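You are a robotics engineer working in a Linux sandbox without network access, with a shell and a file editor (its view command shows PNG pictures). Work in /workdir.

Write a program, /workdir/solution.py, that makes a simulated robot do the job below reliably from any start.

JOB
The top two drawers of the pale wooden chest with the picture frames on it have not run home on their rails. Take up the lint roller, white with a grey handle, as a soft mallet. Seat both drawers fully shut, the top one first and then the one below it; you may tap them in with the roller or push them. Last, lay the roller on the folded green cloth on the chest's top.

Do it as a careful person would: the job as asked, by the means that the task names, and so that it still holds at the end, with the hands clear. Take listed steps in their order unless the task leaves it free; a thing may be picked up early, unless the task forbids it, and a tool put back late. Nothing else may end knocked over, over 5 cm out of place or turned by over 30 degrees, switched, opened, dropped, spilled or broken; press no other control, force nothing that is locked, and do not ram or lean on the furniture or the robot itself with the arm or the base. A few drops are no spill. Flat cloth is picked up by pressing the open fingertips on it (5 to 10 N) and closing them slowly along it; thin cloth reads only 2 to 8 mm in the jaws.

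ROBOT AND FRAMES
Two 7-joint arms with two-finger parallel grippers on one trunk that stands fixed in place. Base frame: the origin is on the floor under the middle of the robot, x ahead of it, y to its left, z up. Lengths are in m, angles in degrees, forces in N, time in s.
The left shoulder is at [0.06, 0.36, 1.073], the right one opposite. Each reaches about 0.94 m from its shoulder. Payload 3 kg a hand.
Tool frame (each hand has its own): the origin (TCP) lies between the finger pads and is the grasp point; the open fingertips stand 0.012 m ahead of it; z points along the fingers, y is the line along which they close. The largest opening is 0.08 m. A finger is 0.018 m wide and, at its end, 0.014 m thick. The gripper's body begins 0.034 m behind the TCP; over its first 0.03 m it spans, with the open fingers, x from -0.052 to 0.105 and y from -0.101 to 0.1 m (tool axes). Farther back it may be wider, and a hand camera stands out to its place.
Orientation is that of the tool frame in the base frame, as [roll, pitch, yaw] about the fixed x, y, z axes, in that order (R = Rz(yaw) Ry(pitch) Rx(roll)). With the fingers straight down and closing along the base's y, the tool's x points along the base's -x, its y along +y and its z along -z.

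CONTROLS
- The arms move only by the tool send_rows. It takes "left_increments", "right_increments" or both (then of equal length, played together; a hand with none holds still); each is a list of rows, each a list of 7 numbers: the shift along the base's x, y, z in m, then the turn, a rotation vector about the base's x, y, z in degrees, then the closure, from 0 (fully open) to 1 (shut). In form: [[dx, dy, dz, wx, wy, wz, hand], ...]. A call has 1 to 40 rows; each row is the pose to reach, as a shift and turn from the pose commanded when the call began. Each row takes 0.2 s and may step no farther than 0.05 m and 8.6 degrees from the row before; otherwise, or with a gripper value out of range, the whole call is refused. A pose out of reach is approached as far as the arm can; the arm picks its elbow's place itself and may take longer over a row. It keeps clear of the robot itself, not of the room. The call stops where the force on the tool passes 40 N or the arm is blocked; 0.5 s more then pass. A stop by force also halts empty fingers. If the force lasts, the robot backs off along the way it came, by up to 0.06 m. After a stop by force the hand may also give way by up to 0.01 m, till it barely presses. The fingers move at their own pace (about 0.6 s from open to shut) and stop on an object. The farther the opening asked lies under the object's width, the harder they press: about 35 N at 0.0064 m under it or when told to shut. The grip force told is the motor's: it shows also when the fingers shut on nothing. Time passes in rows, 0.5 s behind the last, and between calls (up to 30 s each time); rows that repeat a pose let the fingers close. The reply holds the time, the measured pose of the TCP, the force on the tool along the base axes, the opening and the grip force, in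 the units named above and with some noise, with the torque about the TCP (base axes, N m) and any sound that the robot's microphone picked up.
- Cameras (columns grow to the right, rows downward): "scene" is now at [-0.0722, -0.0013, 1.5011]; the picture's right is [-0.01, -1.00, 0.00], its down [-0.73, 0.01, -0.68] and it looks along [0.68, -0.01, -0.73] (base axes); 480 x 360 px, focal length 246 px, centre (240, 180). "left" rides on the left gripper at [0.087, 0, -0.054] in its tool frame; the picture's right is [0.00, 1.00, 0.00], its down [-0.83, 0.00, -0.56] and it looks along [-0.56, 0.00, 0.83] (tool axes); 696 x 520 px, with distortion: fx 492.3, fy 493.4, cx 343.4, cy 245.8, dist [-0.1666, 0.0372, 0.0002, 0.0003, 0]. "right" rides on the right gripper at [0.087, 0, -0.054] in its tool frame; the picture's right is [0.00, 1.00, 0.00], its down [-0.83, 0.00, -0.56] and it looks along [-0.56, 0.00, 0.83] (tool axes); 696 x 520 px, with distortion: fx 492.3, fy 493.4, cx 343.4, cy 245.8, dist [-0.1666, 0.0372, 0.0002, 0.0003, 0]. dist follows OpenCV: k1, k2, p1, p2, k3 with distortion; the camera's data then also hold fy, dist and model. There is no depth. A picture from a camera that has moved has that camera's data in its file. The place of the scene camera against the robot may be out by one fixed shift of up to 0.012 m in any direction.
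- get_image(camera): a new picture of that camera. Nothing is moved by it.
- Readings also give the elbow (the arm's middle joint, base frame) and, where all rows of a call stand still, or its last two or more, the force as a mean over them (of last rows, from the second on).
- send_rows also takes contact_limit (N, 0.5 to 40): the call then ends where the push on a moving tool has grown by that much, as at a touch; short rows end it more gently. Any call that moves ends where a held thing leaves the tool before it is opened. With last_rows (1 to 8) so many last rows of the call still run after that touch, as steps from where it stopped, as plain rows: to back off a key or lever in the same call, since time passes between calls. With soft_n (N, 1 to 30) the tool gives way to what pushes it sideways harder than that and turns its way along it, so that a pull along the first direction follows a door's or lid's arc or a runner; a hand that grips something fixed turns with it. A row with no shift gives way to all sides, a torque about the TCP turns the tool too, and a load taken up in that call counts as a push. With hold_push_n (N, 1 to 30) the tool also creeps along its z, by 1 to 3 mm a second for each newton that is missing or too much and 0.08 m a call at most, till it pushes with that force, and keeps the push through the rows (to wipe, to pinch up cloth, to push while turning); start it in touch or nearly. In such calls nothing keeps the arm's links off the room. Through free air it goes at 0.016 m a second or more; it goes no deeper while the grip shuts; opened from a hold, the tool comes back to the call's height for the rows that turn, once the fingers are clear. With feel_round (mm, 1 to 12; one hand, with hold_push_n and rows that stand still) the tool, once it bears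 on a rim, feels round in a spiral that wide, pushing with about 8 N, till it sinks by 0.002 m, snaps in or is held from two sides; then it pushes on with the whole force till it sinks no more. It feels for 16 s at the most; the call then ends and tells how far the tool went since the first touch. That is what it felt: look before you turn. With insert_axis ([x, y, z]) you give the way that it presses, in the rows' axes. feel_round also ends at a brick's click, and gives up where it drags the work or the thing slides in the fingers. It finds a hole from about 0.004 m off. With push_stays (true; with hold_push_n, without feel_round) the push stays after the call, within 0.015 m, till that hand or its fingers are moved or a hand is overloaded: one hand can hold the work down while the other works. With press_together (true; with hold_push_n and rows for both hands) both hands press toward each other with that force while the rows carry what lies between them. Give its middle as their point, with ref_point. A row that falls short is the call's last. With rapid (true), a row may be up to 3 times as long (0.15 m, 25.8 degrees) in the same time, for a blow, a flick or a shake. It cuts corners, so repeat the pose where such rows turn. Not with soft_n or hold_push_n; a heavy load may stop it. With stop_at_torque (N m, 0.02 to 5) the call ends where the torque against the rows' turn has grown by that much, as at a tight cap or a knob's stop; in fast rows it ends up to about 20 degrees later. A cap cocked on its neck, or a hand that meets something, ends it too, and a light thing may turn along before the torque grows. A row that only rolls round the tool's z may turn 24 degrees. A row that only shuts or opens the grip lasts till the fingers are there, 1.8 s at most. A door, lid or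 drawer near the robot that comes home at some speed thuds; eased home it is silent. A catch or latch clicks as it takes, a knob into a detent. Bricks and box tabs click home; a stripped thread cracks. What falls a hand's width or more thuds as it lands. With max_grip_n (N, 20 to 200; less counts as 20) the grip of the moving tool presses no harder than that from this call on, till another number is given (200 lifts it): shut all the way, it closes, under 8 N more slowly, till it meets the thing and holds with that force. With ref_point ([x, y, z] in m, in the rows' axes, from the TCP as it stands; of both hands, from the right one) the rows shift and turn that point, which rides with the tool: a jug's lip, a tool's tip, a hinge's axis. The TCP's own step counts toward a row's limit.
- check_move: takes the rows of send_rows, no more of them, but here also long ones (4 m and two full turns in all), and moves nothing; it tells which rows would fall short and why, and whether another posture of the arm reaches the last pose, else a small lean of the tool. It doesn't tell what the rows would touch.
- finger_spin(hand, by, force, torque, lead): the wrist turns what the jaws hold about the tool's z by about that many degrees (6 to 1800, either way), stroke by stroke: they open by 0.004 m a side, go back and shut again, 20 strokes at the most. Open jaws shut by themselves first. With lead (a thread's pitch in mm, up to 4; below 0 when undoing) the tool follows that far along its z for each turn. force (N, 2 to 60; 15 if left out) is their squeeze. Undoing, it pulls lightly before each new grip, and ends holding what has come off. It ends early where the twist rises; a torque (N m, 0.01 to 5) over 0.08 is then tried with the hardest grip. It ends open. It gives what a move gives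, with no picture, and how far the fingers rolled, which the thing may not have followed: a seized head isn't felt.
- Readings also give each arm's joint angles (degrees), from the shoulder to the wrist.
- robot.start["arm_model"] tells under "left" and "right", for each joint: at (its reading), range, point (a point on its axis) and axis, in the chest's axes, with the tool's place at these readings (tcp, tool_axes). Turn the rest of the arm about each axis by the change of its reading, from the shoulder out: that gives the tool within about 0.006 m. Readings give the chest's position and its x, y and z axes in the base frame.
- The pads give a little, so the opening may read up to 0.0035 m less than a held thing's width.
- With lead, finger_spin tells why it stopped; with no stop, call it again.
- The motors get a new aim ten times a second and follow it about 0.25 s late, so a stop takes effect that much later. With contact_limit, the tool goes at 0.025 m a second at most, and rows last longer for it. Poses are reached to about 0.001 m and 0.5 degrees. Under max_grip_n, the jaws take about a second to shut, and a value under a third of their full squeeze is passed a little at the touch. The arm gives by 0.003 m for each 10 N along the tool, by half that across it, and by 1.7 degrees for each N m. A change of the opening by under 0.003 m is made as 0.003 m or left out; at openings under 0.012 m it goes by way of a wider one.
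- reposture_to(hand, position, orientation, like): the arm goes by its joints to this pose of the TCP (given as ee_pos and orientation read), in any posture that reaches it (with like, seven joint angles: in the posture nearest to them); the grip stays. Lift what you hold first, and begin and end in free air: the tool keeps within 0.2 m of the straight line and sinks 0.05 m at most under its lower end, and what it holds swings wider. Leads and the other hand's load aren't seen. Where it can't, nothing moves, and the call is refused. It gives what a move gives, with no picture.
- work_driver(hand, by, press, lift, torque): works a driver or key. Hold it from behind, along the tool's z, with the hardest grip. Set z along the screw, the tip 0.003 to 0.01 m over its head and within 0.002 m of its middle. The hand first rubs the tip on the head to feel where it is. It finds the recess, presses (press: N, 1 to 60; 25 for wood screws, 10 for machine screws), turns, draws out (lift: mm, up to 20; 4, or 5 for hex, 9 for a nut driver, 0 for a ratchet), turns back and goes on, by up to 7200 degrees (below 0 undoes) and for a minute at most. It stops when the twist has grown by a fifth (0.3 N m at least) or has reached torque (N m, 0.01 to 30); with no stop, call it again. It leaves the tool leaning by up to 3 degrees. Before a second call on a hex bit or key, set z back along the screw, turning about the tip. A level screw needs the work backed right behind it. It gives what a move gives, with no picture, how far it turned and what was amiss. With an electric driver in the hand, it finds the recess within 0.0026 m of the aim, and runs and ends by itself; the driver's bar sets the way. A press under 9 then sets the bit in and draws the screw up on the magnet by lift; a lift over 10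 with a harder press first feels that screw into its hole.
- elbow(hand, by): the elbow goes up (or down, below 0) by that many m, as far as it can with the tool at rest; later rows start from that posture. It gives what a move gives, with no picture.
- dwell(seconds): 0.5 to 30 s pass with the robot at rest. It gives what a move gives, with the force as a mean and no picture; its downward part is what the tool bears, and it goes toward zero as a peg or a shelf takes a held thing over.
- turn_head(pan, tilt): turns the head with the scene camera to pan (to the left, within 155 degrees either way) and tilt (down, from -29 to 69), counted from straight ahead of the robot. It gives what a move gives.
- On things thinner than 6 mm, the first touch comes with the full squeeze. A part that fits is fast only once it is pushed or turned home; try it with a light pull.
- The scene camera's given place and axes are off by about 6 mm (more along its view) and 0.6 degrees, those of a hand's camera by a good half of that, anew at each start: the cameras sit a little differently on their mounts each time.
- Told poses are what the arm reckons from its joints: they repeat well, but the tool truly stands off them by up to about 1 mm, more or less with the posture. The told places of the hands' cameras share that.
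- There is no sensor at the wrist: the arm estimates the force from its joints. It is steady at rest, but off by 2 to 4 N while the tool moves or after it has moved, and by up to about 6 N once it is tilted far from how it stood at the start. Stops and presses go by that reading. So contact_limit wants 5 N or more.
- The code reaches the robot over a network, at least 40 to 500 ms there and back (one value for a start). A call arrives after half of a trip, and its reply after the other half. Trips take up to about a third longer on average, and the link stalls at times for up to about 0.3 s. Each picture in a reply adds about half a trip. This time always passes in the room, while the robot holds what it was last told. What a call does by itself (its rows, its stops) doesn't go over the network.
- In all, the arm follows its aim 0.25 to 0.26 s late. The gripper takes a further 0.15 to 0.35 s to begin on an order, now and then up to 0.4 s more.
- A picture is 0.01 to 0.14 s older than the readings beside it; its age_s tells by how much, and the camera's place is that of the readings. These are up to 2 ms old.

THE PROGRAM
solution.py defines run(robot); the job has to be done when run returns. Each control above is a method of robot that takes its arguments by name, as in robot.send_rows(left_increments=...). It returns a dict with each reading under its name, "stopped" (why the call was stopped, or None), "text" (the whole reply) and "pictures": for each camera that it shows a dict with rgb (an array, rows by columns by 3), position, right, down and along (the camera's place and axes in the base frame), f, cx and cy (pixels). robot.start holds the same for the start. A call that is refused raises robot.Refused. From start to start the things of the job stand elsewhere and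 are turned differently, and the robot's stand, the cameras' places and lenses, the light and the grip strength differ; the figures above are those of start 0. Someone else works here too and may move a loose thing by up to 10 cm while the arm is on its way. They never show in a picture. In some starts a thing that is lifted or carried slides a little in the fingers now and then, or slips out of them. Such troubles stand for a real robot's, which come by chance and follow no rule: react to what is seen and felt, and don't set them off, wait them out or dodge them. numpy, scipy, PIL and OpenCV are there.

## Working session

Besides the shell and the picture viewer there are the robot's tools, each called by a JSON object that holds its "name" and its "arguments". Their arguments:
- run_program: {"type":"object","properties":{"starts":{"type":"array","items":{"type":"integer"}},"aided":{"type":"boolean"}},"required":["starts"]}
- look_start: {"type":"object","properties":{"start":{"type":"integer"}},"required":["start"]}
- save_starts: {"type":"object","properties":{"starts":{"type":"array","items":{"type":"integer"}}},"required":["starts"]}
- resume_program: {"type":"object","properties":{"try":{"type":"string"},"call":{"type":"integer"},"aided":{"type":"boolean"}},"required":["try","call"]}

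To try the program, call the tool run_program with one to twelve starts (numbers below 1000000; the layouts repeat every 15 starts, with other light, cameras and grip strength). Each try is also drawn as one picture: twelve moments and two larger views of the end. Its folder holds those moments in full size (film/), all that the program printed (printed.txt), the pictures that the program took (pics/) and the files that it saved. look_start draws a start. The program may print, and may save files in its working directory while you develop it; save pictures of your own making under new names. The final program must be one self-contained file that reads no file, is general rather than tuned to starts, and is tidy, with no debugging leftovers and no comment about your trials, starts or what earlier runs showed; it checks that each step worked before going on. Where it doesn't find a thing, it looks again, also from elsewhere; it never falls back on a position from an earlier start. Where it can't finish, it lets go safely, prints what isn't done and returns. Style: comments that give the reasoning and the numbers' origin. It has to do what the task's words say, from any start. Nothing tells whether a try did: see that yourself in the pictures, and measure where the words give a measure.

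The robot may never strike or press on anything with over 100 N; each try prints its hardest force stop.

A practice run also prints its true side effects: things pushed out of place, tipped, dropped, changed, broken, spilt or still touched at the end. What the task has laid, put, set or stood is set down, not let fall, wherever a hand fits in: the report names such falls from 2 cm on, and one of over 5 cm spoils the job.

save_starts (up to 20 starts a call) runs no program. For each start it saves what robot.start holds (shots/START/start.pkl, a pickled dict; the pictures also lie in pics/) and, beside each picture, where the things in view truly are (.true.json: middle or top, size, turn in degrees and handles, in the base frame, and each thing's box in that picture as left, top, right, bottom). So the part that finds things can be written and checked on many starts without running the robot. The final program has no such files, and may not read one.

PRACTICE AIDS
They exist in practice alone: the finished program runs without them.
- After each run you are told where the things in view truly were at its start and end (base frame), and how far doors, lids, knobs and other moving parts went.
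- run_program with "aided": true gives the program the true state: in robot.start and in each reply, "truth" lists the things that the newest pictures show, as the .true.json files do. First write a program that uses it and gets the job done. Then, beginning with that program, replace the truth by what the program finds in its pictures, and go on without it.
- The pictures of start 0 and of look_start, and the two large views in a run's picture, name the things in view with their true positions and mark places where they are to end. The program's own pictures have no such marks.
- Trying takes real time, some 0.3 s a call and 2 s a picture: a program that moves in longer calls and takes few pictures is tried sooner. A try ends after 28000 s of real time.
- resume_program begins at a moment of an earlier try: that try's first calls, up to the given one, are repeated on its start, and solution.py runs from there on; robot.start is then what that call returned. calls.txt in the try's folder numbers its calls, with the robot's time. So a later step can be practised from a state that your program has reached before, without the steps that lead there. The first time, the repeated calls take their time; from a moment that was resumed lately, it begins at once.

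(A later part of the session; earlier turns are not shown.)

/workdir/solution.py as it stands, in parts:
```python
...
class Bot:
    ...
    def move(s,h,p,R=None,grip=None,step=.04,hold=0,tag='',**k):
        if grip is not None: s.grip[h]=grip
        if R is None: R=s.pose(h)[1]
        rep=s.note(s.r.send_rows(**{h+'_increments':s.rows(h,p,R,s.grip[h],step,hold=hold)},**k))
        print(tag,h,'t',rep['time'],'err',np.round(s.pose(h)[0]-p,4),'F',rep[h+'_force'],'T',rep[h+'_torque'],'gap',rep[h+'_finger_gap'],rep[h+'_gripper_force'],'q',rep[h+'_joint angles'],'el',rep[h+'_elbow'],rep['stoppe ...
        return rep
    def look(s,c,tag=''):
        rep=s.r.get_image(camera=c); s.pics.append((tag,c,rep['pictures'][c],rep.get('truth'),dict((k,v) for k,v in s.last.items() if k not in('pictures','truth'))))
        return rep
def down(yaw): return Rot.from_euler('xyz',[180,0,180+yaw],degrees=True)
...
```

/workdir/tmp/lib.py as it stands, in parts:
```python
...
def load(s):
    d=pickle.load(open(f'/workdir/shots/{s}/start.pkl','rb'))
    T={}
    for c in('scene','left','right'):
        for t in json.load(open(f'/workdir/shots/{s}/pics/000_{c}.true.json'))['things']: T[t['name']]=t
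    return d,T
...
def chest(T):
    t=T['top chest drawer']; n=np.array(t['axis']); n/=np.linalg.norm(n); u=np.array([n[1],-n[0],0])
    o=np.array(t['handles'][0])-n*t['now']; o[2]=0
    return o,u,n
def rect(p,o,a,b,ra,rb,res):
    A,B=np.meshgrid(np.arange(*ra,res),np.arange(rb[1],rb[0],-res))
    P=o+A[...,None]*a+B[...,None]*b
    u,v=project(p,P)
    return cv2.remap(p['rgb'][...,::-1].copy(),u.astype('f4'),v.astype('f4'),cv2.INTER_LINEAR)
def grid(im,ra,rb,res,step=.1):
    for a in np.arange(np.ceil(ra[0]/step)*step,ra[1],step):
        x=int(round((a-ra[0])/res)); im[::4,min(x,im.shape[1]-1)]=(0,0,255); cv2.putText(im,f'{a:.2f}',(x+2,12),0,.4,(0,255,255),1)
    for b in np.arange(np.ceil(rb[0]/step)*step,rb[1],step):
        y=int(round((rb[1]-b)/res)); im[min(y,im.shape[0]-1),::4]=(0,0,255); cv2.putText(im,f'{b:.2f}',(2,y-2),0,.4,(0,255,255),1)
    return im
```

View /workdir/tmp/a.png

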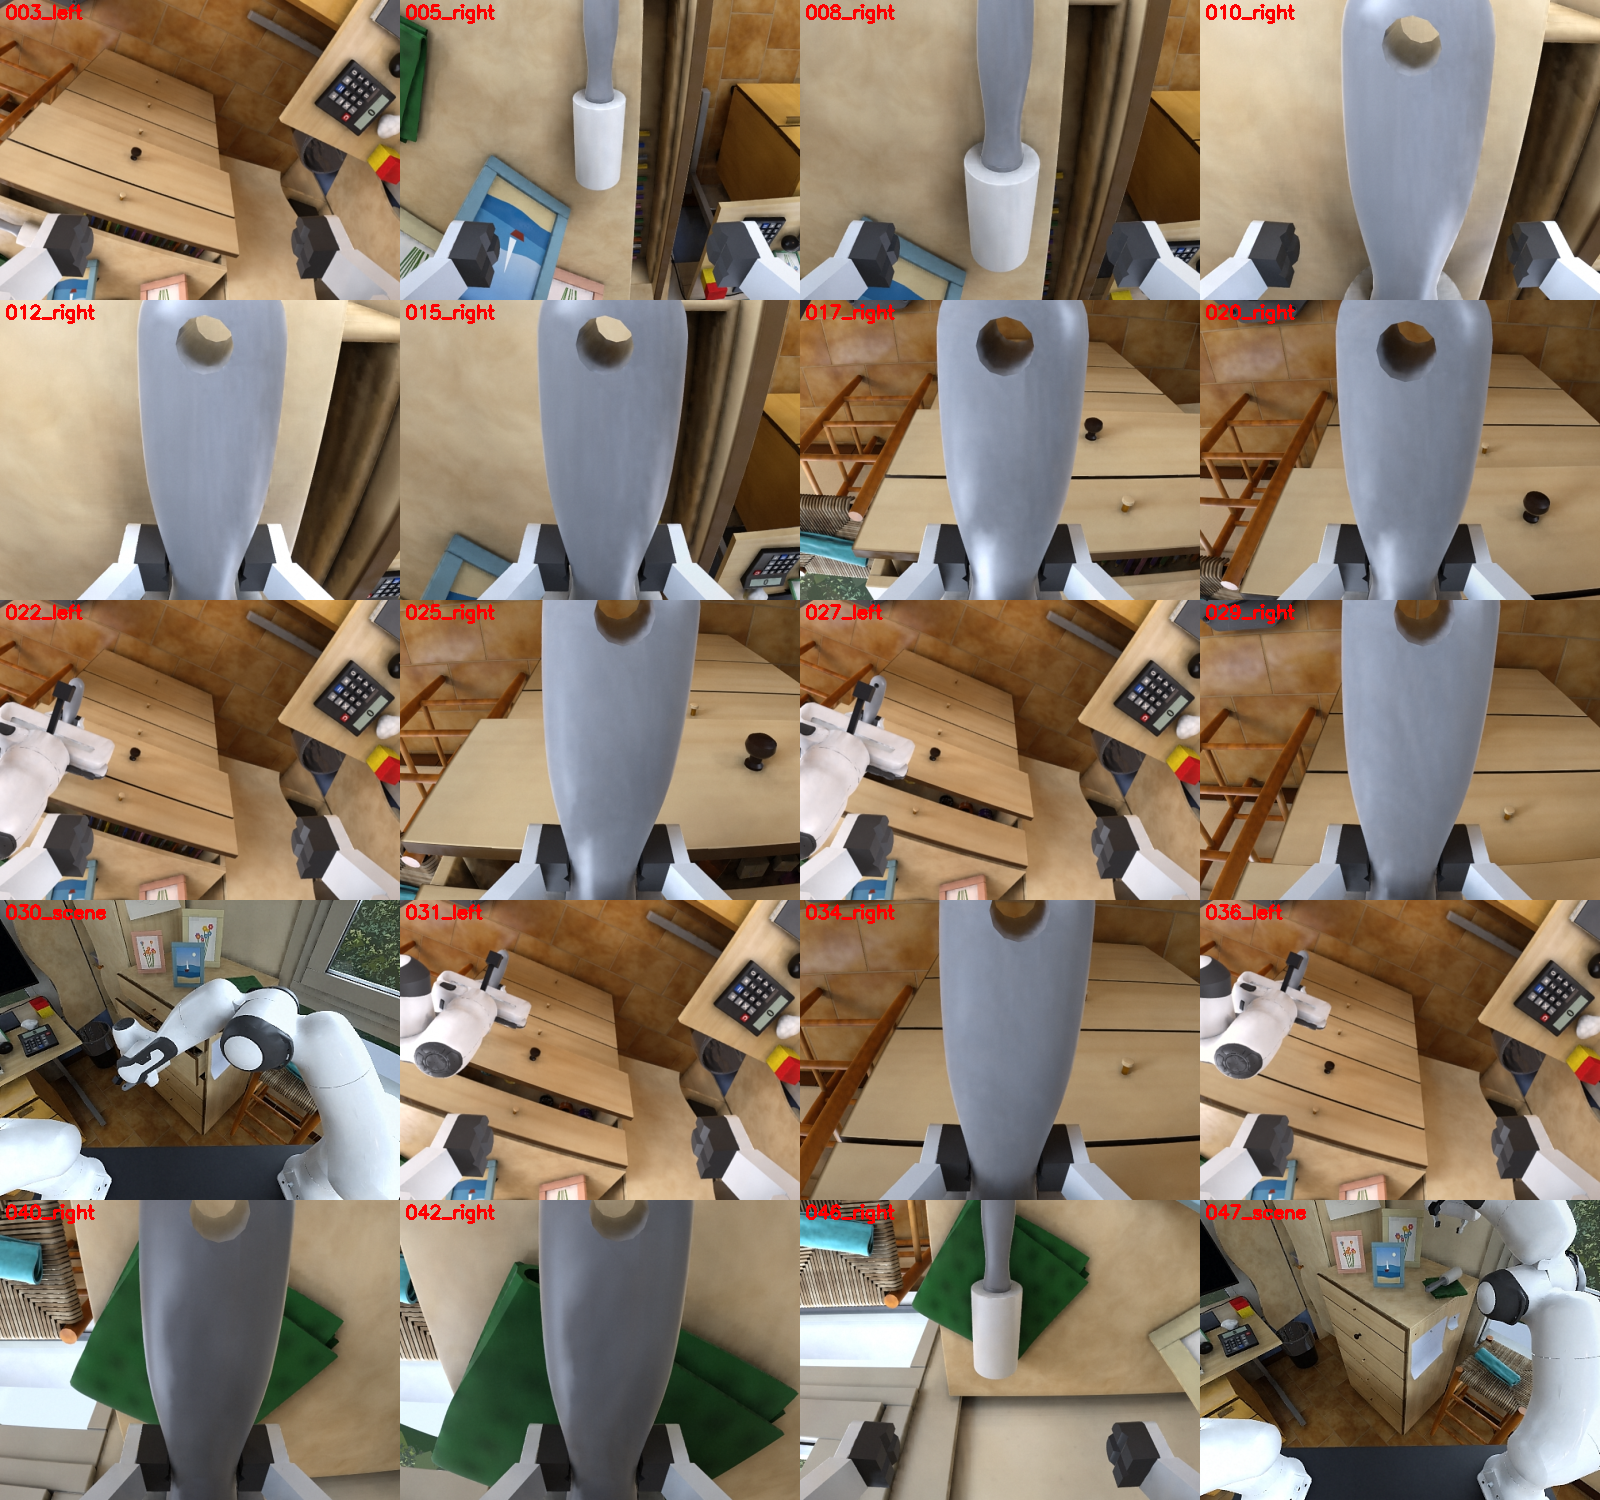

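```bash
cd /workdir/tmp; cat > r2.py <<'E'
from lib import *
P=pickle.load(open('/workdir/runs/002_start0/pics.pkl','rb'))
print([(i,p[0],p[1]) for i,p in enumerate(P)])
d,T=load(0);o,u,n=chest(T);o=o-.031*n;Z=np.array([0,0,1.])
ra=(-.36,.36);rb=(.0,1.08);res=.0015
L=[p[2] for p in P if p[1]=='left']
S=[p[2] for p in P if p[1]=='scene']
ims=[grid(rect(p,o+n*k,u,Z,ra,rb,res),ra,rb,res) for p,k in((L[0],.067),(L[-1],.017),(S[-1],.017))]
r=T['lint roller'];a=np.array([np.cos(np.radians(42)),np.sin(np.radians(42)),0]);b=np.cross(Z,a)
ra=(-.12,.12);rb=(-.04,.04);res=.24/720
i2=[grid(rect(p,np.array(r['centre']),a,b,ra,rb,res),ra,rb,res,.02)[:240,:720] for p in(P[1][2],P[2][2])]
cv2.imwrite('a.png',np.vstack([np.hstack([i[:720,:480] for i in ims]),np.hstack(i2)]))
E
python3 r2.py
```

```text
[(0, 'park', 'left'), (1, 'over', 'right'), (2, 'near', 'right'), (3, 'down', 'right'), (4, 'shut', 'right'), (5, 'lift', 'right'), (6, 'out', 'right'), (7, 'pre', 'right'), (8, 'pre', 'scene'), (9, 'pre', 'left'), (10, 'push', 'right'), (11, 'back', 'left'), (12, 'pre', 'right'), (13, 'pre', 'scene'), (14, 'pre', 'left'), (15, 'push', 'right'), (16, 'back', 'left'), (17, 'overcloth', 'right'), (18, 'set', 'right'), (19, 'end', 'right'), (20, 'end', 'scene')]
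```

View /workdir/tmp/a.png

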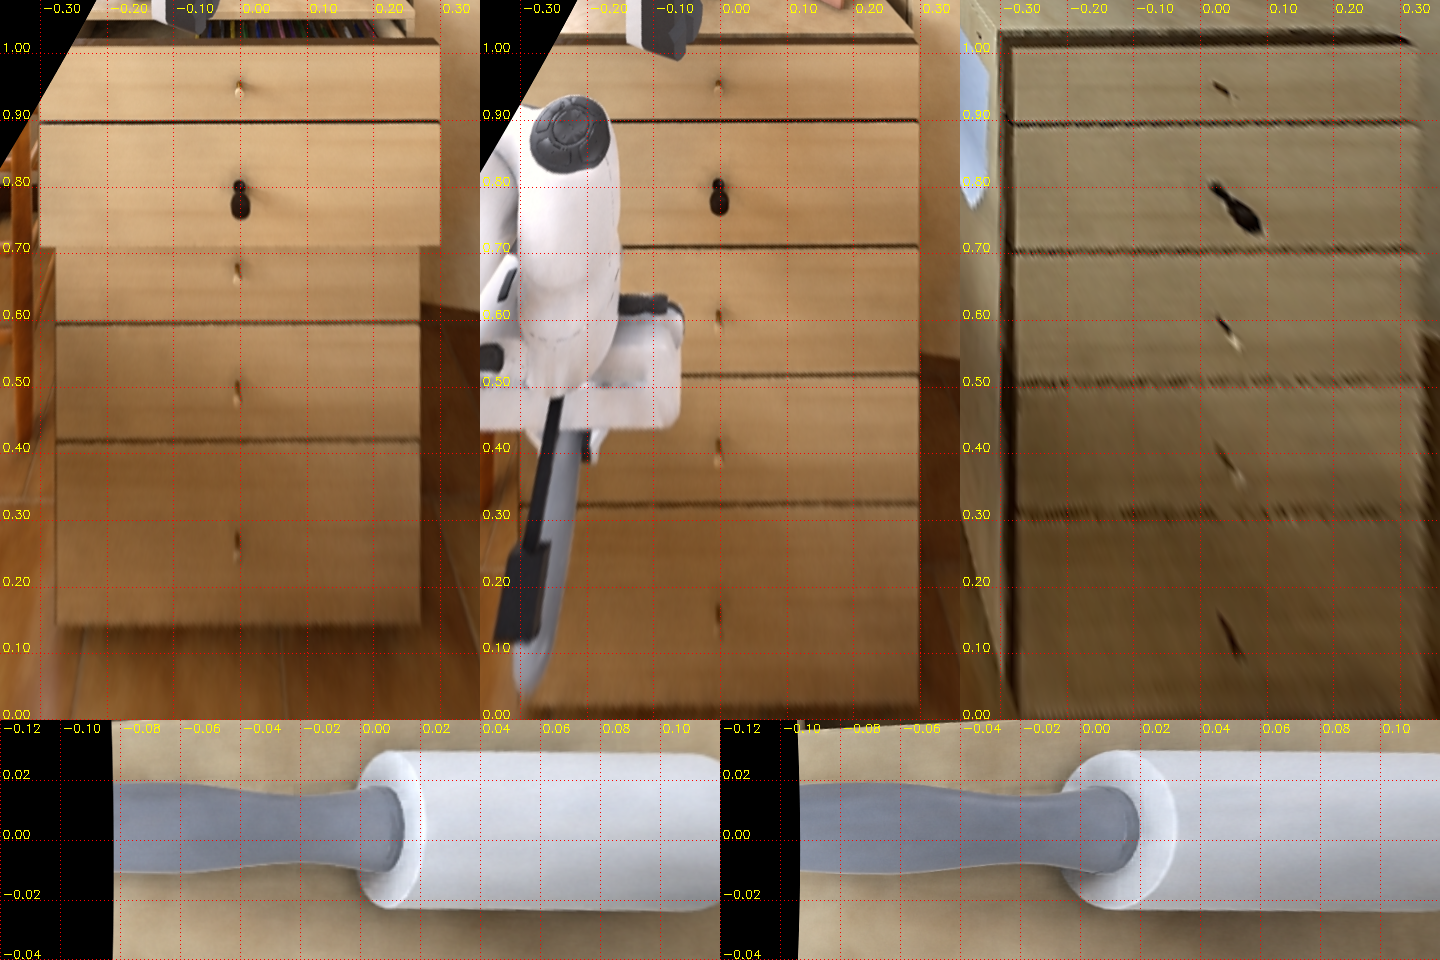

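```bash
cd /workdir; sed -n '1,/^def run/p' solution.py | head -n -1 > tmp/proto_head.py; cat tmp/proto_head.py > solution.py; cat >> solution.py <<'E'
def run(robot):
    b=Bot(robot)
    try:
        b.move('right',[.45,-.12,1.27],down(0))
        R=Rot.from_euler('z',-90,degrees=True)*Rot.from_euler('y',-56,degrees=True)*down(0)
        b.move('left',[.45,.30,1.30],down(-90))
        b.move('left',[.45,.25,1.36],R)
        b.look('left','side')
        b.move('right',[.45,-.12,1.27],down(-90)); b.look('left','back')
        b.move('right',[.45,-.12,1.27],down(0)); b.move('right',[.45,-.12,1.27],down(90)); b.look('left','front')
    finally:
        pickle.dump(b.pics,open('pics.pkl','wb'))
E
```

```text
(no output)
```

{"name": "run_program", "arguments": {"starts": [0]}}

```text
start 0: the program ran to its end; ended at 17 s after 9 calls; force stops 0; side effects: none; picture: runs/003_start0/film.png
truly, at the start (base frame, m): lint roller middle [0.585, -0.008, 1.046], turned 42.0 degrees; top chest drawer middle [0.762, 0.089, 0.944], slid to 0.05 (shut 0.0, open 0.36); fourth chest drawer middle [0.758, 0.094, 0.784], slid to 0.05 (shut 0.0, open 0.36); folded cleaning cloth middle [0.749, -0.222, 1.03], turned -168.0 degrees; photo frame middle [0.793, 0.023, 1.109], turned -93.0 degrees
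truly, at the end (base frame, m): lint roller middle [0.585, -0.008, 1.046], turned 42.0 degrees; top chest drawer middle [0.762, 0.089, 0.944], slid to 0.05 (shut 0.0, open 0.36); fourth chest drawer middle [0.758, 0.094, 0.784], slid to 0.05 (shut 0.0, open 0.36); folded cleaning cloth middle [0.749, -0.222, 1.03], turned -168.0 degrees; photo frame middle [0.793, 0.023, 1.109], turned -93.0 degrees
truly, parts that move: top chest drawer slides from 0 (shut) to 360 (open) mm: 50 at the start, 50 to 50 on the way, 50 at the end; fourth chest drawer slides from 0 (shut) to 360 (open) mm: 50 at the start, 50 to 50 on the way, 50 at the end
 right t 1.2 err [ 0.0003 -0.0009 -0.0004] F [0.6, 0.4, 0.5] T [0.04, 0.14, -0.05] gap 0.08 0.0 q [22.7, -17.6, 7.3, 108.2, 2.1, 89.2, 29.6] el [0.04, -0.3571, 1.399] None []
 left t 4.4 err [-0.0003 -0.0002  0.0003] F [1.0, 0.8, 1.5] T [-0.17, 0.03, 0.17] gap 0.08 0.2 q [18.5, -27.1, -7.0, 111.9, -3.1, 95.0, -78.1] el [-0.0039, 0.3921, 1.3919] None []
 left t 6.6 err [-0.0002  0.      0.0001] F [0.8, 1.5, -1.9] T [-0.35, 0.32, 0.18] gap 0.08 0.0 q [24.9, -32.0, -23.8, 118.2, 43.2, 87.5, -86.2] el [-0.0202, 0.4341, 1.3811] None []
 right t 9.9 err [ 0.0001  0.0005 -0.0003] F [1.5, 0.8, 1.2] T [-0.03, 0.31, 0.08] gap 0.08 0.1 q [10.3, -18.1, 17.5, 107.8, 5.2, 89.7, 117.0] el [0.0321, -0.3398, 1.398] None []
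 right t 13.2 err [-0.0003  0.0004  0.0002] F [1.5, 1.3, 0.2] T [-0.04, 0.17, 0.0] gap 0.08 0.0 q [21.3, -17.5, 8.5, 108.0, 2.7, 89.3, 29.2] el [0.0389, -0.355, 1.3991] None []
 right t 16.4 err [ 0.0006 -0.0006  0.0002] F [-0.5, 2.2, 0.9] T [-0.17, -0.07, -0.05] gap 0.08 0.0 q [31.5, -17.2, 0.0, 107.8, 0.0, 89.5, -58.6] el [0.0481, -0.368, 1.3992] None []
```

```bash
cd /workdir/tmp; cat > r3.py <<'E'
from lib import *
from scipy.spatial.transform import Rotation as Rot
P=pickle.load(open('/workdir/runs/003_start0/pics.pkl','rb'))
ims=[]
for p,ax in zip(P,(0,1,1)):
    l=p[4];R=Rot.from_euler('xyz',l['right_orientation'],degrees=True).as_matrix()
    ra=(-.14,.14);rb=(-.03,.30);res=.0006
    ims.append(grid(rect(p[2],np.array(l['right_ee_pos']),R[:,ax],-R[:,2],ra,rb,res),ra,rb,res,.04))
cv2.imwrite('a.png',np.hstack(ims))
E
python3 r3.py
```

```text
(no output)
```

View /workdir/tmp/a.png

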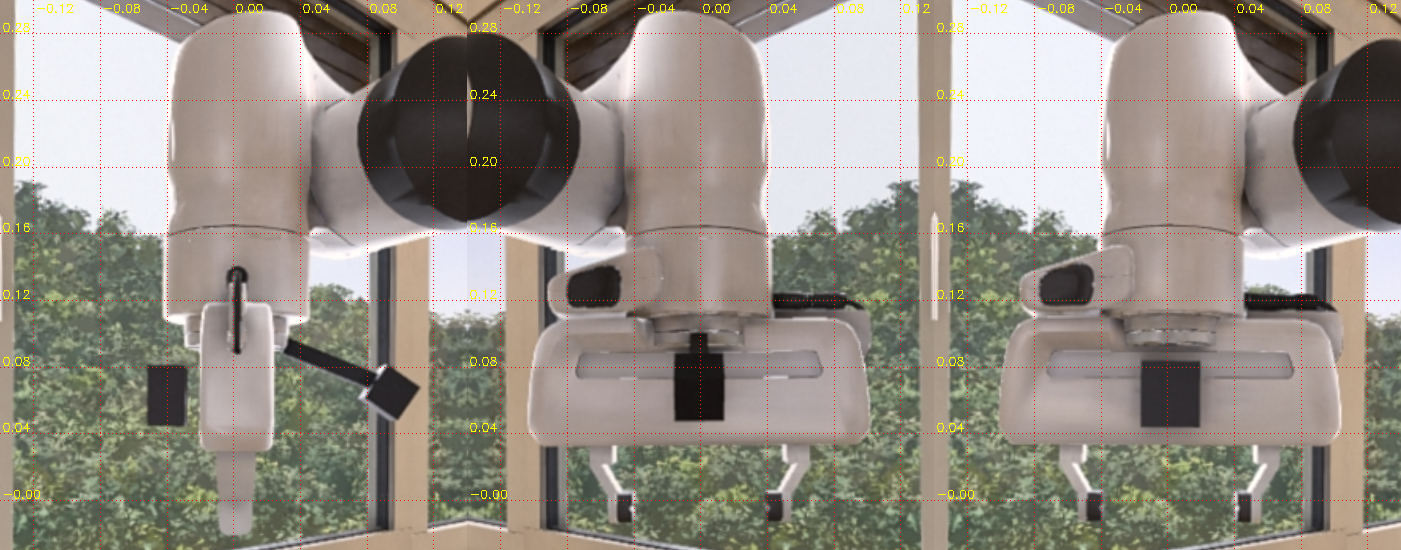

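```bash
mkdir -p /workdir/src; cd /workdir/src; cat > p0.py <<'E'
import itertools
from typing import NamedTuple
import cv2
import numpy as np
from scipy.optimize import minimize
from scipy.spatial.transform import Rotation

UP = np.array([0.0, 0.0, 1.0])
TOP = 1.02
HALF_WIDTH, DEPTH = 0.30, 0.49
FACE = 0.017
DRAWERS = (("top", 0.899, 1.012), ("second", 0.713, 0.895))
HEAD_RADIUS, HEAD_FROM, HALF_LENGTH = 0.0255, 0.009, 0.1085
WAIST = -0.023
CLOTH_TOP = TOP + 0.021

class Spot(NamedTuple):
    x: float
    y: float
    yaw: float
    def at(self, points):
        return turn(self.yaw).apply(points) + [self.x, self.y, 0.0]
    def local(self, points):
        return turn(-self.yaw).apply(np.asarray(points) - [self.x, self.y, 0.0])

def turn(yaw):
    return Rotation.from_euler("z", yaw, degrees=True)
def heading(v):
    return np.degrees(np.arctan2(v[1], v[0]))
def wrap(angle):
    return (angle + 180.0) % 360.0 - 180.0
def unit(v):
    return v / np.linalg.norm(v, axis=-1, keepdims=True)
E
cat > proto2.py <<'E'
import pickle
class Pose(NamedTuple):
    p: np.ndarray
    R: Rotation
    def moved(self, shift):
        return Pose(self.p + shift, self.R)
FINGERS_DOWN = Rotation.from_euler("y", 180, degrees=True)
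CAMERA_AT = np.array([0.087, 0.0, -0.054])
def box_points(x, y, z, step=0.015):
    axes = [np.linspace(a, b, int(np.ceil((b - a) / step)) + 1) for a, b in (x, y, z)]
    return np.array(list(itertools.product(*axes)))
HAND = np.vstack([box_points((-.03,.03),(-.102,.102),(-.125,-.034),.03),box_points((-.052,.112),(-.018,.018),(-.08,-.045),.03),
    box_points((-.045,.045),(-.045,.045),(-.29,-.125),.045),box_points((-.009,.009),(-.055,.055),(-.034,.012),.03)])
ROLLER = box_points((-HALF_LENGTH,HALF_LENGTH),(-.025,.025),(-.025,.025),.05)
class Arm:
    def __init__(s, robot, side, state):
        s.robot, s.side, s.state, s.closure = robot, side, state, 0.0
        m = robot.start["arm_model"][side]
        s.shoulder = np.array(m["point"][0]) + robot.start["chest position"]
        s.mid_yaw = np.mean(m["range"][6]) * (1 if side == "left" else -1)
    def read(s, k): return s.state[f"{s.side}_{k}"]
    @property
    def pose(s): return Pose(np.array(s.read("ee_pos")), Rotation.from_euler("xyz", s.read("orientation"), degrees=True))
    def split(s, pose):
        q = pose.R * FINGERS_DOWN.inv(); _, _, z, w = q.as_quat()
        yaw = np.degrees(2 * np.arctan2(z, w)); mid = heading(pose.p - s.shoulder) + s.mid_yaw
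        return mid + wrap(yaw - mid), (turn(-yaw) * q).as_rotvec(degrees=True), wrap(yaw - mid)
    def path(s, way, step=0.04, start=None, spin=7.0):
        out, a = [], start or s.pose
        for b in way:
            (ya, la, _), (yb, lb, _) = s.split(a), s.split(b)
            n = int(max(1, np.ceil(np.linalg.norm(b.p - a.p) / step), np.ceil(np.hypot(yb - ya, np.linalg.norm(lb - la)) / spin)))
            for t in np.arange(1, n + 1) / n:
                out.append(Pose(a.p + t * (b.p - a.p), turn(ya + t * (yb - ya)) * Rotation.from_rotvec(la + t * (lb - la), degrees=True) * FINGERS_DOWN))
            a = b
        return out
    def rows(s, poses):
        now = s.pose
        return {f"{s.side}_increments": [[*map(float, q.p - now.p), *map(float, (q.R * now.R.inv()).as_rotvec(degrees=True)), s.closure] for q in poses]}
    def stretch(s, pose):
        z = pose.R.apply(UP); v = pose.p - 0.207 * z - s.shoulder
        return np.hypot(np.linalg.norm(v - (v @ z) * z) - 0.088, v @ z)
    def reaches(s, way):
        if any(s.stretch(q) > .705 or abs(s.split(q)[2]) > 160 for q in way): return False
        r = s.robot.check_move(**s.rows(s.path(way, .4, spin=60)))
        if "short" in r["text"]: print('   check:', r['text'][:200])
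        return "would fall short" not in r["text"]
    def play(s, poses, tag='', **o):
        for i in range(0, len(poses), 40):
            r = s.robot.send_rows(**s.rows(poses[i:i + 40]), **o); s.state.update(r)
            if r["stopped"]: break
        print(f"{tag:8s} t {r['time']} err {np.round(s.pose.p-poses[-1].p,3)} F {s.read('force')} gap {s.read('finger_gap')} {s.read('gripper_force')} q {np.round(s.read('joint angles')).astype(int)}", (r['stopped'] or '')[:90], {k:v for k,v in r.items() if 'sound' in k or 'hear' in k})
        return r["stopped"]
    def go(s, way, step=.04, **o): return s.play(s.path(way, step), **o)
    def grip(s, c):
        s.closure = c; return s.play([s.pose] * 5, tag='grip')
def view(eye, target):
    d = np.asarray(target) - eye
    lean = np.degrees(np.arctan2(np.hypot(d[0], d[1]), -d[2])) - 34.3
    R = turn(heading(d)) * Rotation.from_euler("y", -lean, degrees=True) * FINGERS_DOWN
    return Pose(eye - R.apply(CAMERA_AT), R)
def clearance(points, frames):
    best = 1.
    for spot, (w, d, h) in frames:
        q = spot.local(points); e = np.maximum(np.abs(q - [0, 0, TOP + h / 2]) - [w / 2, d / 2, h / 2], 0)
        best = min(best, np.linalg.norm(e, axis=1).min())
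    return best
def swept(poses, pts): return np.vstack([q.R.apply(pts) + q.p for q in poses])
def tilt(roll, pitch): return Rotation.from_euler("yx", [-pitch, roll], degrees=True)

def run(robot):
    state = dict(robot.start); pics = []; T = {}
    def upd(r):
        for t in r.get('truth', []):
            k = t['name']
            if k == 'photo frame': k += 'B' if t['size'][0] > .15 else ('P' if abs(wrap(t['yaw'] - cy + 128)) < 4 else 'b')
            T[k] = t
    t = [t for t in robot.start['truth'] if t['name'] == 'top chest drawer'][0]
    n = unit(np.array(t['axis'])); cy = heading(n) - 90; o = np.array(t['handles'][0]) - n * (t['now'] + .031)
    chest = Spot(o[0], o[1], cy); C = chest.at; upd(robot.start)
    L, A = Arm(robot, 'left', state), Arm(robot, 'right', state)
    def look(c, tag):
        r = robot.get_image(camera=c); state.update(r); upd(r)
        pics.append((tag, c, r['pictures'][c], dict(T), {k: v for k, v in state.items() if k not in ('pictures', 'truth', 'arm_model')}))
        t = T['lint roller']; P = A.pose
        if c == 'right': print('      ', tag, 'roller', t['centre'], t['yaw'], t['tilt'], 'in hand', np.round(P.R.inv().apply(np.array(t['centre']) - P.p), 3), 'drawers', T['top chest drawer']['now'], T['fourth chest drawer']['now'], 'cloth', T['folded cleaning cloth']['centre'])
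    def survey():
        tg = C([-.17, -.2, TOP]); back = unit((A.shoulder - tg) * [1, 1, 0])
        for b in (.28, .34, .40):
            q = view(tg + b * back + .39 * UP, tg)
            if A.reaches([q]): break
        return q
    try:
        eyes = sorted(itertools.product(np.arange(-.6, .3, .05), (.52, .58), (1.38, 1.33)), key=lambda e: abs(e[0] - .05) + e[1] - e[2])
        for e in eyes:
            q = view(C(e), C([.05, 0, .97]))
            if np.linalg.norm((q.p - L.shoulder)[:2]) > .28 and L.reaches([q]): break
        print('eye', e); L.go([q], tag='park'); look('left', 'park')
        for attempt in range(3):
            A.go([survey()], tag='survey'); look('right', 'survey'); look('scene', 'survey')
            frames = [(Spot(*t['centre'][:2], t['yaw']), t['size']) for k, t in T.items() if k.startswith('photo frame')]
            print([(k, np.round(chest.local(t['centre']), 3)) for k, t in T.items() if k.startswith('photo frame')])
            t = T['lint roller']; ro = Spot(*t['centre'][:2], t['yaw']); opts = []
            for flip, roll, pitch in itertools.product((0, 180), (0, -12, 12), (0, -10, 10)):
                grip = tilt(roll, pitch) * turn(flip) * FINGERS_DOWN
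                g = Pose(ro.at([WAIST, 0, TOP + HEAD_RADIUS]), turn(ro.yaw) * grip)
                back = unit((A.shoulder - g.p) * [1, 1, 0]); near = g.moved(.09 * UP); over = near.moved(.12 * UP + .1 * back)
                cl = clearance(swept(A.path([over, near, g], spin=20), HAND), frames)
                opts.append((flip / 180 * 1.5 + abs(roll) / 12 + abs(pitch) / 10 + 200 * max(0, .03 - cl), cl, flip, roll, pitch, grip, [over, near, g]))
            for cost, cl, flip, roll, pitch, grip, way in sorted(opts, key=lambda o: o[0]):
                if A.reaches(way): break
            print('grasp', round(cost, 2), round(cl, 3), flip, roll, pitch)
            A.go(way[:2], tag='near'); look('right', 'near')
            if np.linalg.norm(np.array(T['lint roller']['centre'][:2]) - ro[:2]) > .006: print('MOVED'); continue
            A.go(way[2:], .02, tag='down'); look('right', 'down'); A.grip(1.); look('right', 'shut')
            A.go([way[2].moved(.08 * UP)], .02, tag='lift'); look('right', 'lift')
            if A.read('finger_gap') < .012: print('LOST'); A.grip(0.); continue
            grip = Rotation.from_euler('x', -roll, degrees=True) * grip
            Rp = turn(cy - 90) * grip; reach = HALF_LENGTH - WAIST
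            A.go([Pose(C([-.22, .10, TOP + .106]), A.pose.R)], .03, tag='out'); look('right', 'out')
            if A.read('finger_gap') < .012: print('LOST'); A.grip(0.); continue
            A.go([Pose(C([-.22, .12, TOP + .106]), Rp), Pose(C([-.12, FACE + reach + .08, TOP + .106]), Rp)], .03, tag='turn'); look('right', 'turn')
            if A.read('finger_gap') < .012: print('LOST'); A.grip(0.); continue
            break
        for name, lo, hi in DRAWERS:
            z = hi - .06; at = lambda k: Pose(C([-.12, FACE + reach + k, z]), Rp)
            A.go([at(.08)], .03, tag='pre'); look('right', 'pre'); look('left', 'pre')
            for k in (.04, .02, .008):
                A.play(A.path([at(k)], .004), contact_limit=30, tag=f'p{k}')
            look('right', 'mid'); A.go([at(.015)], tag='ease'); look('left', 'mid')
            A.play(A.path([at(-.018)], .001), contact_limit=28, tag='home'); print('   n', round(chest.local(A.pose.p)[1] - FACE - reach, 4)); look('right', 'home')
            A.go([at(.08)], .03, tag='back'); look('left', 'back')
        up = Pose(C([-.12, FACE + reach + .04, TOP + .11]), Rp)
        A.go([up], .03, tag='up'); look('right', 'up'); look('scene', 'up'); look('left', 'up')
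        t = T['folded cleaning cloth']; cloth = Spot(*t['centre'][:2], t['yaw']); opts = []
        held = grip.inv().apply(ROLLER - [WAIST, 0, 0]); body = np.vstack([HAND, held])
        for yaw, roll, pitch in itertools.product(range(0, 360, 15), (0, -10, 10), (0, 7, 14)):
            sp = Spot(cloth.x, cloth.y, yaw); g = Pose(sp.at([WAIST - .02, 0, CLOTH_TOP + HEAD_RADIUS]), turn(yaw) * tilt(roll, pitch) * grip)
            if A.stretch(g.moved(.05 * UP)) > .70: continue
            way = [Pose(C([-.24, .08, TOP + .11]), g.R), g.moved(.05 * UP), g]
            cl = clearance(swept(A.path(way, start=up, spin=20), body), frames)
            opts.append((abs(roll) / 10 + pitch / 7 + 200 * max(0, .04 - cl) + abs(wrap(4 * (yaw - cloth.yaw - 45))) / 360 + 20 * max(0, A.stretch(g) - .64), cl, yaw, roll, pitch, way))
        for cost, cl, yaw, roll, pitch, way in sorted(opts, key=lambda o: o[0]):
            if A.reaches(way): break
        print('place', round(cost, 2), round(cl, 3), yaw, roll, pitch)
        A.go(way[:1], .03, tag='turn2'); look('right', 'turn2'); A.go(way[1:2], .03, tag='overcl'); look('right', 'overcl'); look('scene', 'overcl')
        A.go([way[2].moved(-.012 * UP)], .002, contact_limit=6, tag='set'); print('   z', A.pose.p[2] - way[2].p[2]); look('right', 'set')
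        A.grip(.4); look('right', 'open'); A.go([way[1]], .02, tag='clear'); A.closure = 0.
        A.go([survey()], tag='survey'); look('right', 'end'); robot.dwell(seconds=3); look('right', 'end2')
    finally:
        pickle.dump(pics, open('pics.pkl', 'wb'))
E
cat p0.py proto2.py > ../solution.py
```

```text
(no output)
```

{"name": "run_program", "arguments": {"starts": [7,13], "aided": true}}

```text
start 7: the program ran to its end; ended at 94 s after 80 calls; force stops 0; side effects: none; picture: runs/004_start7/film.png
truly, at the start (base frame, m): lint roller middle [0.705, -0.073, 1.046], turned -149.0 degrees; top chest drawer middle [0.833, 0.089, 0.944], slid to 0.05 (shut 0.0, open 0.36); fourth chest drawer middle [0.829, 0.093, 0.784], slid to 0.05 (shut 0.0, open 0.36); folded cleaning cloth middle [0.882, -0.178, 1.03], turned -8.0 degrees; photo frame middle [0.844, 0.077, 1.109], turned -93.0 degrees
truly, at the end (base frame, m): lint roller middle [0.864, -0.182, 1.066], turned -2.0 degrees; top chest drawer middle [0.868, 0.054, 0.944], slid to -0.0 (shut 0.0, open 0.36); fourth chest drawer middle [0.864, 0.058, 0.784], slid to -0.0 (shut 0.0, open 0.36); folded cleaning cloth middle [0.882, -0.178, 1.03], turned -8.0 degrees; photo frame middle [0.844, 0.077, 1.109], turned -93.0 degrees
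truly, parts that move: top chest drawer slides from 0 (shut) to 360 (open) mm: 50 at the start, -0 to 50 on the way, -0 at the end; fourth chest drawer slides from 0 (shut) to 360 (open) mm: 50 at the start, -0 to 50 on the way, -0 at the end; window handle turns from 0 (shut) to 90 (open) degrees: 0 at the start, 0 to 0 on the way, 0 at the end; third chest drawer slides from 0 (shut) to 360 (open) mm: 0 at the start, 0 to 0 on the way, 0 at the end
[0.581, 0.17, 0.831] -47.0 10 in hand [0.022 0.001 0.004] drawers -0.0 0.0039 cloth [0.882, -0.178, 1.03]
ease     t 57.7 err [ 0.005 -0.004 -0.   ] F [-1.7, -0.5, -1.8] gap 0.024 32.8 q [ 32  54  22  74 -21  56 -78]  {}
home     t 63.4 err [-0.015  0.015 -0.001] F [-1.5, 0.5, -2.2] gap 0.024 33.0 q [ 31  54  22  75 -21  55 -78] stopped in row 25 (right hand): the force on the tool changed by as much as was asked; the {}
   n 0.0034
       home roller [0.584, 0.167, 0.83] -46.0 11 in hand [0.022 0.001 0.004] drawers -0.0 -0.0 cloth [0.882, -0.178, 1.03]
back     t 64.7 err [ 0.001 -0.001  0.001] F [1.2, -0.6, -3.7] gap 0.024 32.9 q [ 38  56  22  72 -22  57 -72]  {}
up       t 67.8 err [-0.001  0.     0.   ] F [-0.9, -0.8, -2.8] gap 0.024 32.9 q [ 38  45  25  46 -17  92 -80]  {}
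       up roller [0.558, 0.193, 1.126] -46.0 11 in hand [0.023 0.001 0.004] drawers -0.0 -0.0 cloth [0.882, -0.178, 1.03]
place 5.85 0.032 0 10 14
turn2    t 70.8 err [ 0.     0.001 -0.001] F [-2.5, -0.9, -2.8] gap 0.024 33.0 q [  11    3   31  111   -5   49 -135]  {}
       turn2 roller [0.559, 0.048, 1.13] -2.0 10 in hand [0.023 0.001 0.005] drawers -0.0 -0.0 cloth [0.882, -0.178, 1.03]
overcl   t 74.2 err [ 0. -0.  0.] F [-1.7, -0.8, -4.0] gap 0.024 33.3 q [   0   42   20   58   -8   66 -163]  {}
       overcl roller [0.863, -0.179, 1.117] -2.0 10 in hand [0.023 0.001 0.005] drawers -0.0 -0.0 cloth [0.882, -0.178, 1.03]
set      t 80.9 err [0.   0.   0.01] F [-1.6, -0.6, -0.9] gap 0.024 32.9 q [  -1   42   20   65   -8   59 -163] stopped in row 30 (right hand): the force on the tool changed by as much as was asked; the {}
   z -0.0018000000000000238
       set roller [0.863, -0.178, 1.066] -2.0 10 in hand [ 0.023 -0.     0.004] drawers -0.0 -0.0 cloth [0.882, -0.178, 1.03]
grip     t 83.5 err [ 0.    -0.001  0.   ] F [-1.6, 0.1, 0.1] gap 0.048 0.0 q [  -1   42   20   65   -8   59 -164]  {}
       open roller [0.864, -0.182, 1.066] -2.0 18 in hand [0.024 0.003 0.004] drawers -0.0 -0.0 cloth [0.882, -0.178, 1.03]
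clear    t 84.8 err [-0.     0.    -0.001] F [-1.6, -0.8, -1.7] gap 0.048 0.1 q [   0   42   20   58   -8   67 -163]  {}
survey   t 90.0 err [ 0.  0. -0.] F [0.8, -0.6, -1.9] gap 0.08 0.0 q [ 18  12   2  60   0 107   1]  {}
       end roller [0.864, -0.182, 1.066] -2.0 18 in hand [-0.237 -0.102  0.296] drawers -0.0 -0.0 cloth [0.882, -0.178, 1.03]
       end2 roller [0.864, -0.182, 1.066] -2.0 18 in hand [-0.237 -0.102  0.296] drawers -0.0 -0.0 cloth [0.882, -0.178, 1.03]

start 13: the program ran to its end; ended at 100 s after 80 calls; force stops 1, the hardest at 57 N; side effects: lint roller was let fall 4 cm into its place; picture: runs/004_start13/film.png
truly, at the start (base frame, m): lint roller middle [0.42, -0.564, 1.046], turned 95.0 degrees; top chest drawer middle [0.652, -0.526, 0.944], slid to 0.05 (shut 0.0, open 0.36); fourth chest drawer middle [0.652, -0.52, 0.784], slid to 0.05 (shut 0.0, open 0.36); folded cleaning cloth middle [0.448, -0.822, 1.03], turned 43.0 degrees; photo frame middle [0.62, -0.594, 1.109], turned -138.0 degrees; colouring pencil middle [0.584, -0.471, 0.931], turned 179.0 degrees; colouring pencil middle [0.606, -0.467, 0.931], turned -180.0 degrees
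truly, at the end (base frame, m): lint roller middle [0.439, -0.831, 1.066], turned 56.0 degrees; top chest drawer middle [0.652, -0.576, 0.944], slid to -0.0 (shut 0.0, open 0.36); fourth chest drawer middle [0.652, -0.57, 0.784], slid to -0.0 (shut 0.0, open 0.36); folded cleaning cloth middle [0.448, -0.822, 1.03], turned 43.0 degrees; photo frame middle [0.629, -0.602, 1.109], turned -140.0 degrees
truly, parts that move: top chest drawer slides from 0 (shut) to 360 (open) mm: 50 at the start, -0 to 50 on the way, -0 at the end; fourth chest drawer slides from 0 (shut) to 360 (open) mm: 50 at the start, -0 to 50 on the way, -0 at the end; third chest drawer slides from 0 (shut) to 360 (open) mm: 0 at the start, 0 to 0 on the way, 0 at the end
0.822, 1.03]
ease     t 68.8 err [ 0.001 -0.004 -0.   ] F [2.9, 1.8, -0.7] gap 0.0231 25.9 q [ -2  15  12 141  -7  25 106]  {}
home     t 74.8 err [-0.001  0.017 -0.001] F [0.7, 3.5, -1.7] gap 0.0225 26.1 q [ -2  15  11 142  -7  24 106] stopped in row 26 (right hand): the force on the tool changed by as much as was asked; the {}
   n -0.0007
       home roller [0.53, -0.295, 0.83] -91.0 43 in hand [-0.019 -0.001  0.004] drawers -0.0 -0.0 cloth [0.448, -0.822, 1.03]
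back     t 76.0 err [ 0.001 -0.     0.001] F [1.5, 1.3, -0.7] gap 0.0225 26.5 q [  5  17  13 137  -8  26 115]  {}
up       t 78.8 err [-0.  0. -0.] F [3.4, -1.0, -3.0] gap 0.0225 26.2 q [  2 -13  12 124   3  69 103]  {}
       up roller [0.532, -0.255, 1.126] -91.0 43 in hand [-0.02   0.     0.004] drawers -0.0 -0.0 cloth [0.448, -0.822, 1.03]
place 4.38 0.025 60 -10 0
turn2    t 84.3 err [ 0. -0. -0.] F [3.3, -0.9, -2.1] gap 0.0219 26.0 q [ 20 -44 -12 150 -16  66 -43]  {}
       turn2 roller [0.423, -0.328, 1.124] 57.0 58 in hand [-0.019 -0.     0.006] drawers -0.0 -0.0 cloth [0.448, -0.822, 1.03]
overcl   t 88.7 err [-0.001  0.016  0.004] F [2.1, -0.8, -1.1] gap 0.0219 26.2 q [  51  -15  -99  110  -14   59 -104] stopped in row 18 (right hand): the force on the tool passed its limit at 57 N (the readin {}
       overcl roller [0.436, -0.829, 1.112] 57.0 63 in hand [-0.018 -0.001  0.008] drawers -0.0 -0.0 cloth [0.448, -0.822, 1.03]
set      t 90.2 err [-0.001  0.015  0.062] F [2.3, 0.6, -1.6] gap 0.0219 26.1 q [  52  -16 -100  110  -14   59 -103] stopped in row 3 (right hand): the force on the tool changed by as much as was asked; the  {}
   z 0.04960000000000009
       set roller [0.436, -0.828, 1.109] 57.0 63 in hand [-0.019  0.     0.007] drawers -0.0 -0.0 cloth [0.448, -0.822, 1.03]
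grip     t 92.2 err [0. 0. 0.] F [2.6, 0.7, 0.5] gap 0.0477 0.1 q [  52  -16 -100  110  -14   59 -103]  {}
       open roller [0.439, -0.831, 1.066] 56.0 54 in hand [-0.018  0.004  0.05 ] drawers -0.0 -0.0 cloth [0.448, -0.822, 1.03]
clear    t 93.3 err [ 0.005  0.009 -0.001] F [5.8, 23.2, -3.8] gap 0.0477 0.1 q [  55  -16 -103  109  -17   57 -100]  {}
survey   t 96.7 err [-0.005 -0.009  0.002] F [3.8, -0.8, 0.2] gap 0.0798 0.0 q [ -8 -42 -14 112 -10 105  10]  {}
       end roller [0.439, -0.831, 1.066] 56.0 54 in hand [-0.241 -0.197  0.307] drawers -0.0 -0.0 cloth [0.448, -0.822, 1.03]
       end2 roller [0.439, -0.831, 1.066] 56.0 54 in hand [-0.241 -0.197  0.307] drawers -0.0 -0.0 cloth [0.448, -0.822, 1.03]
```

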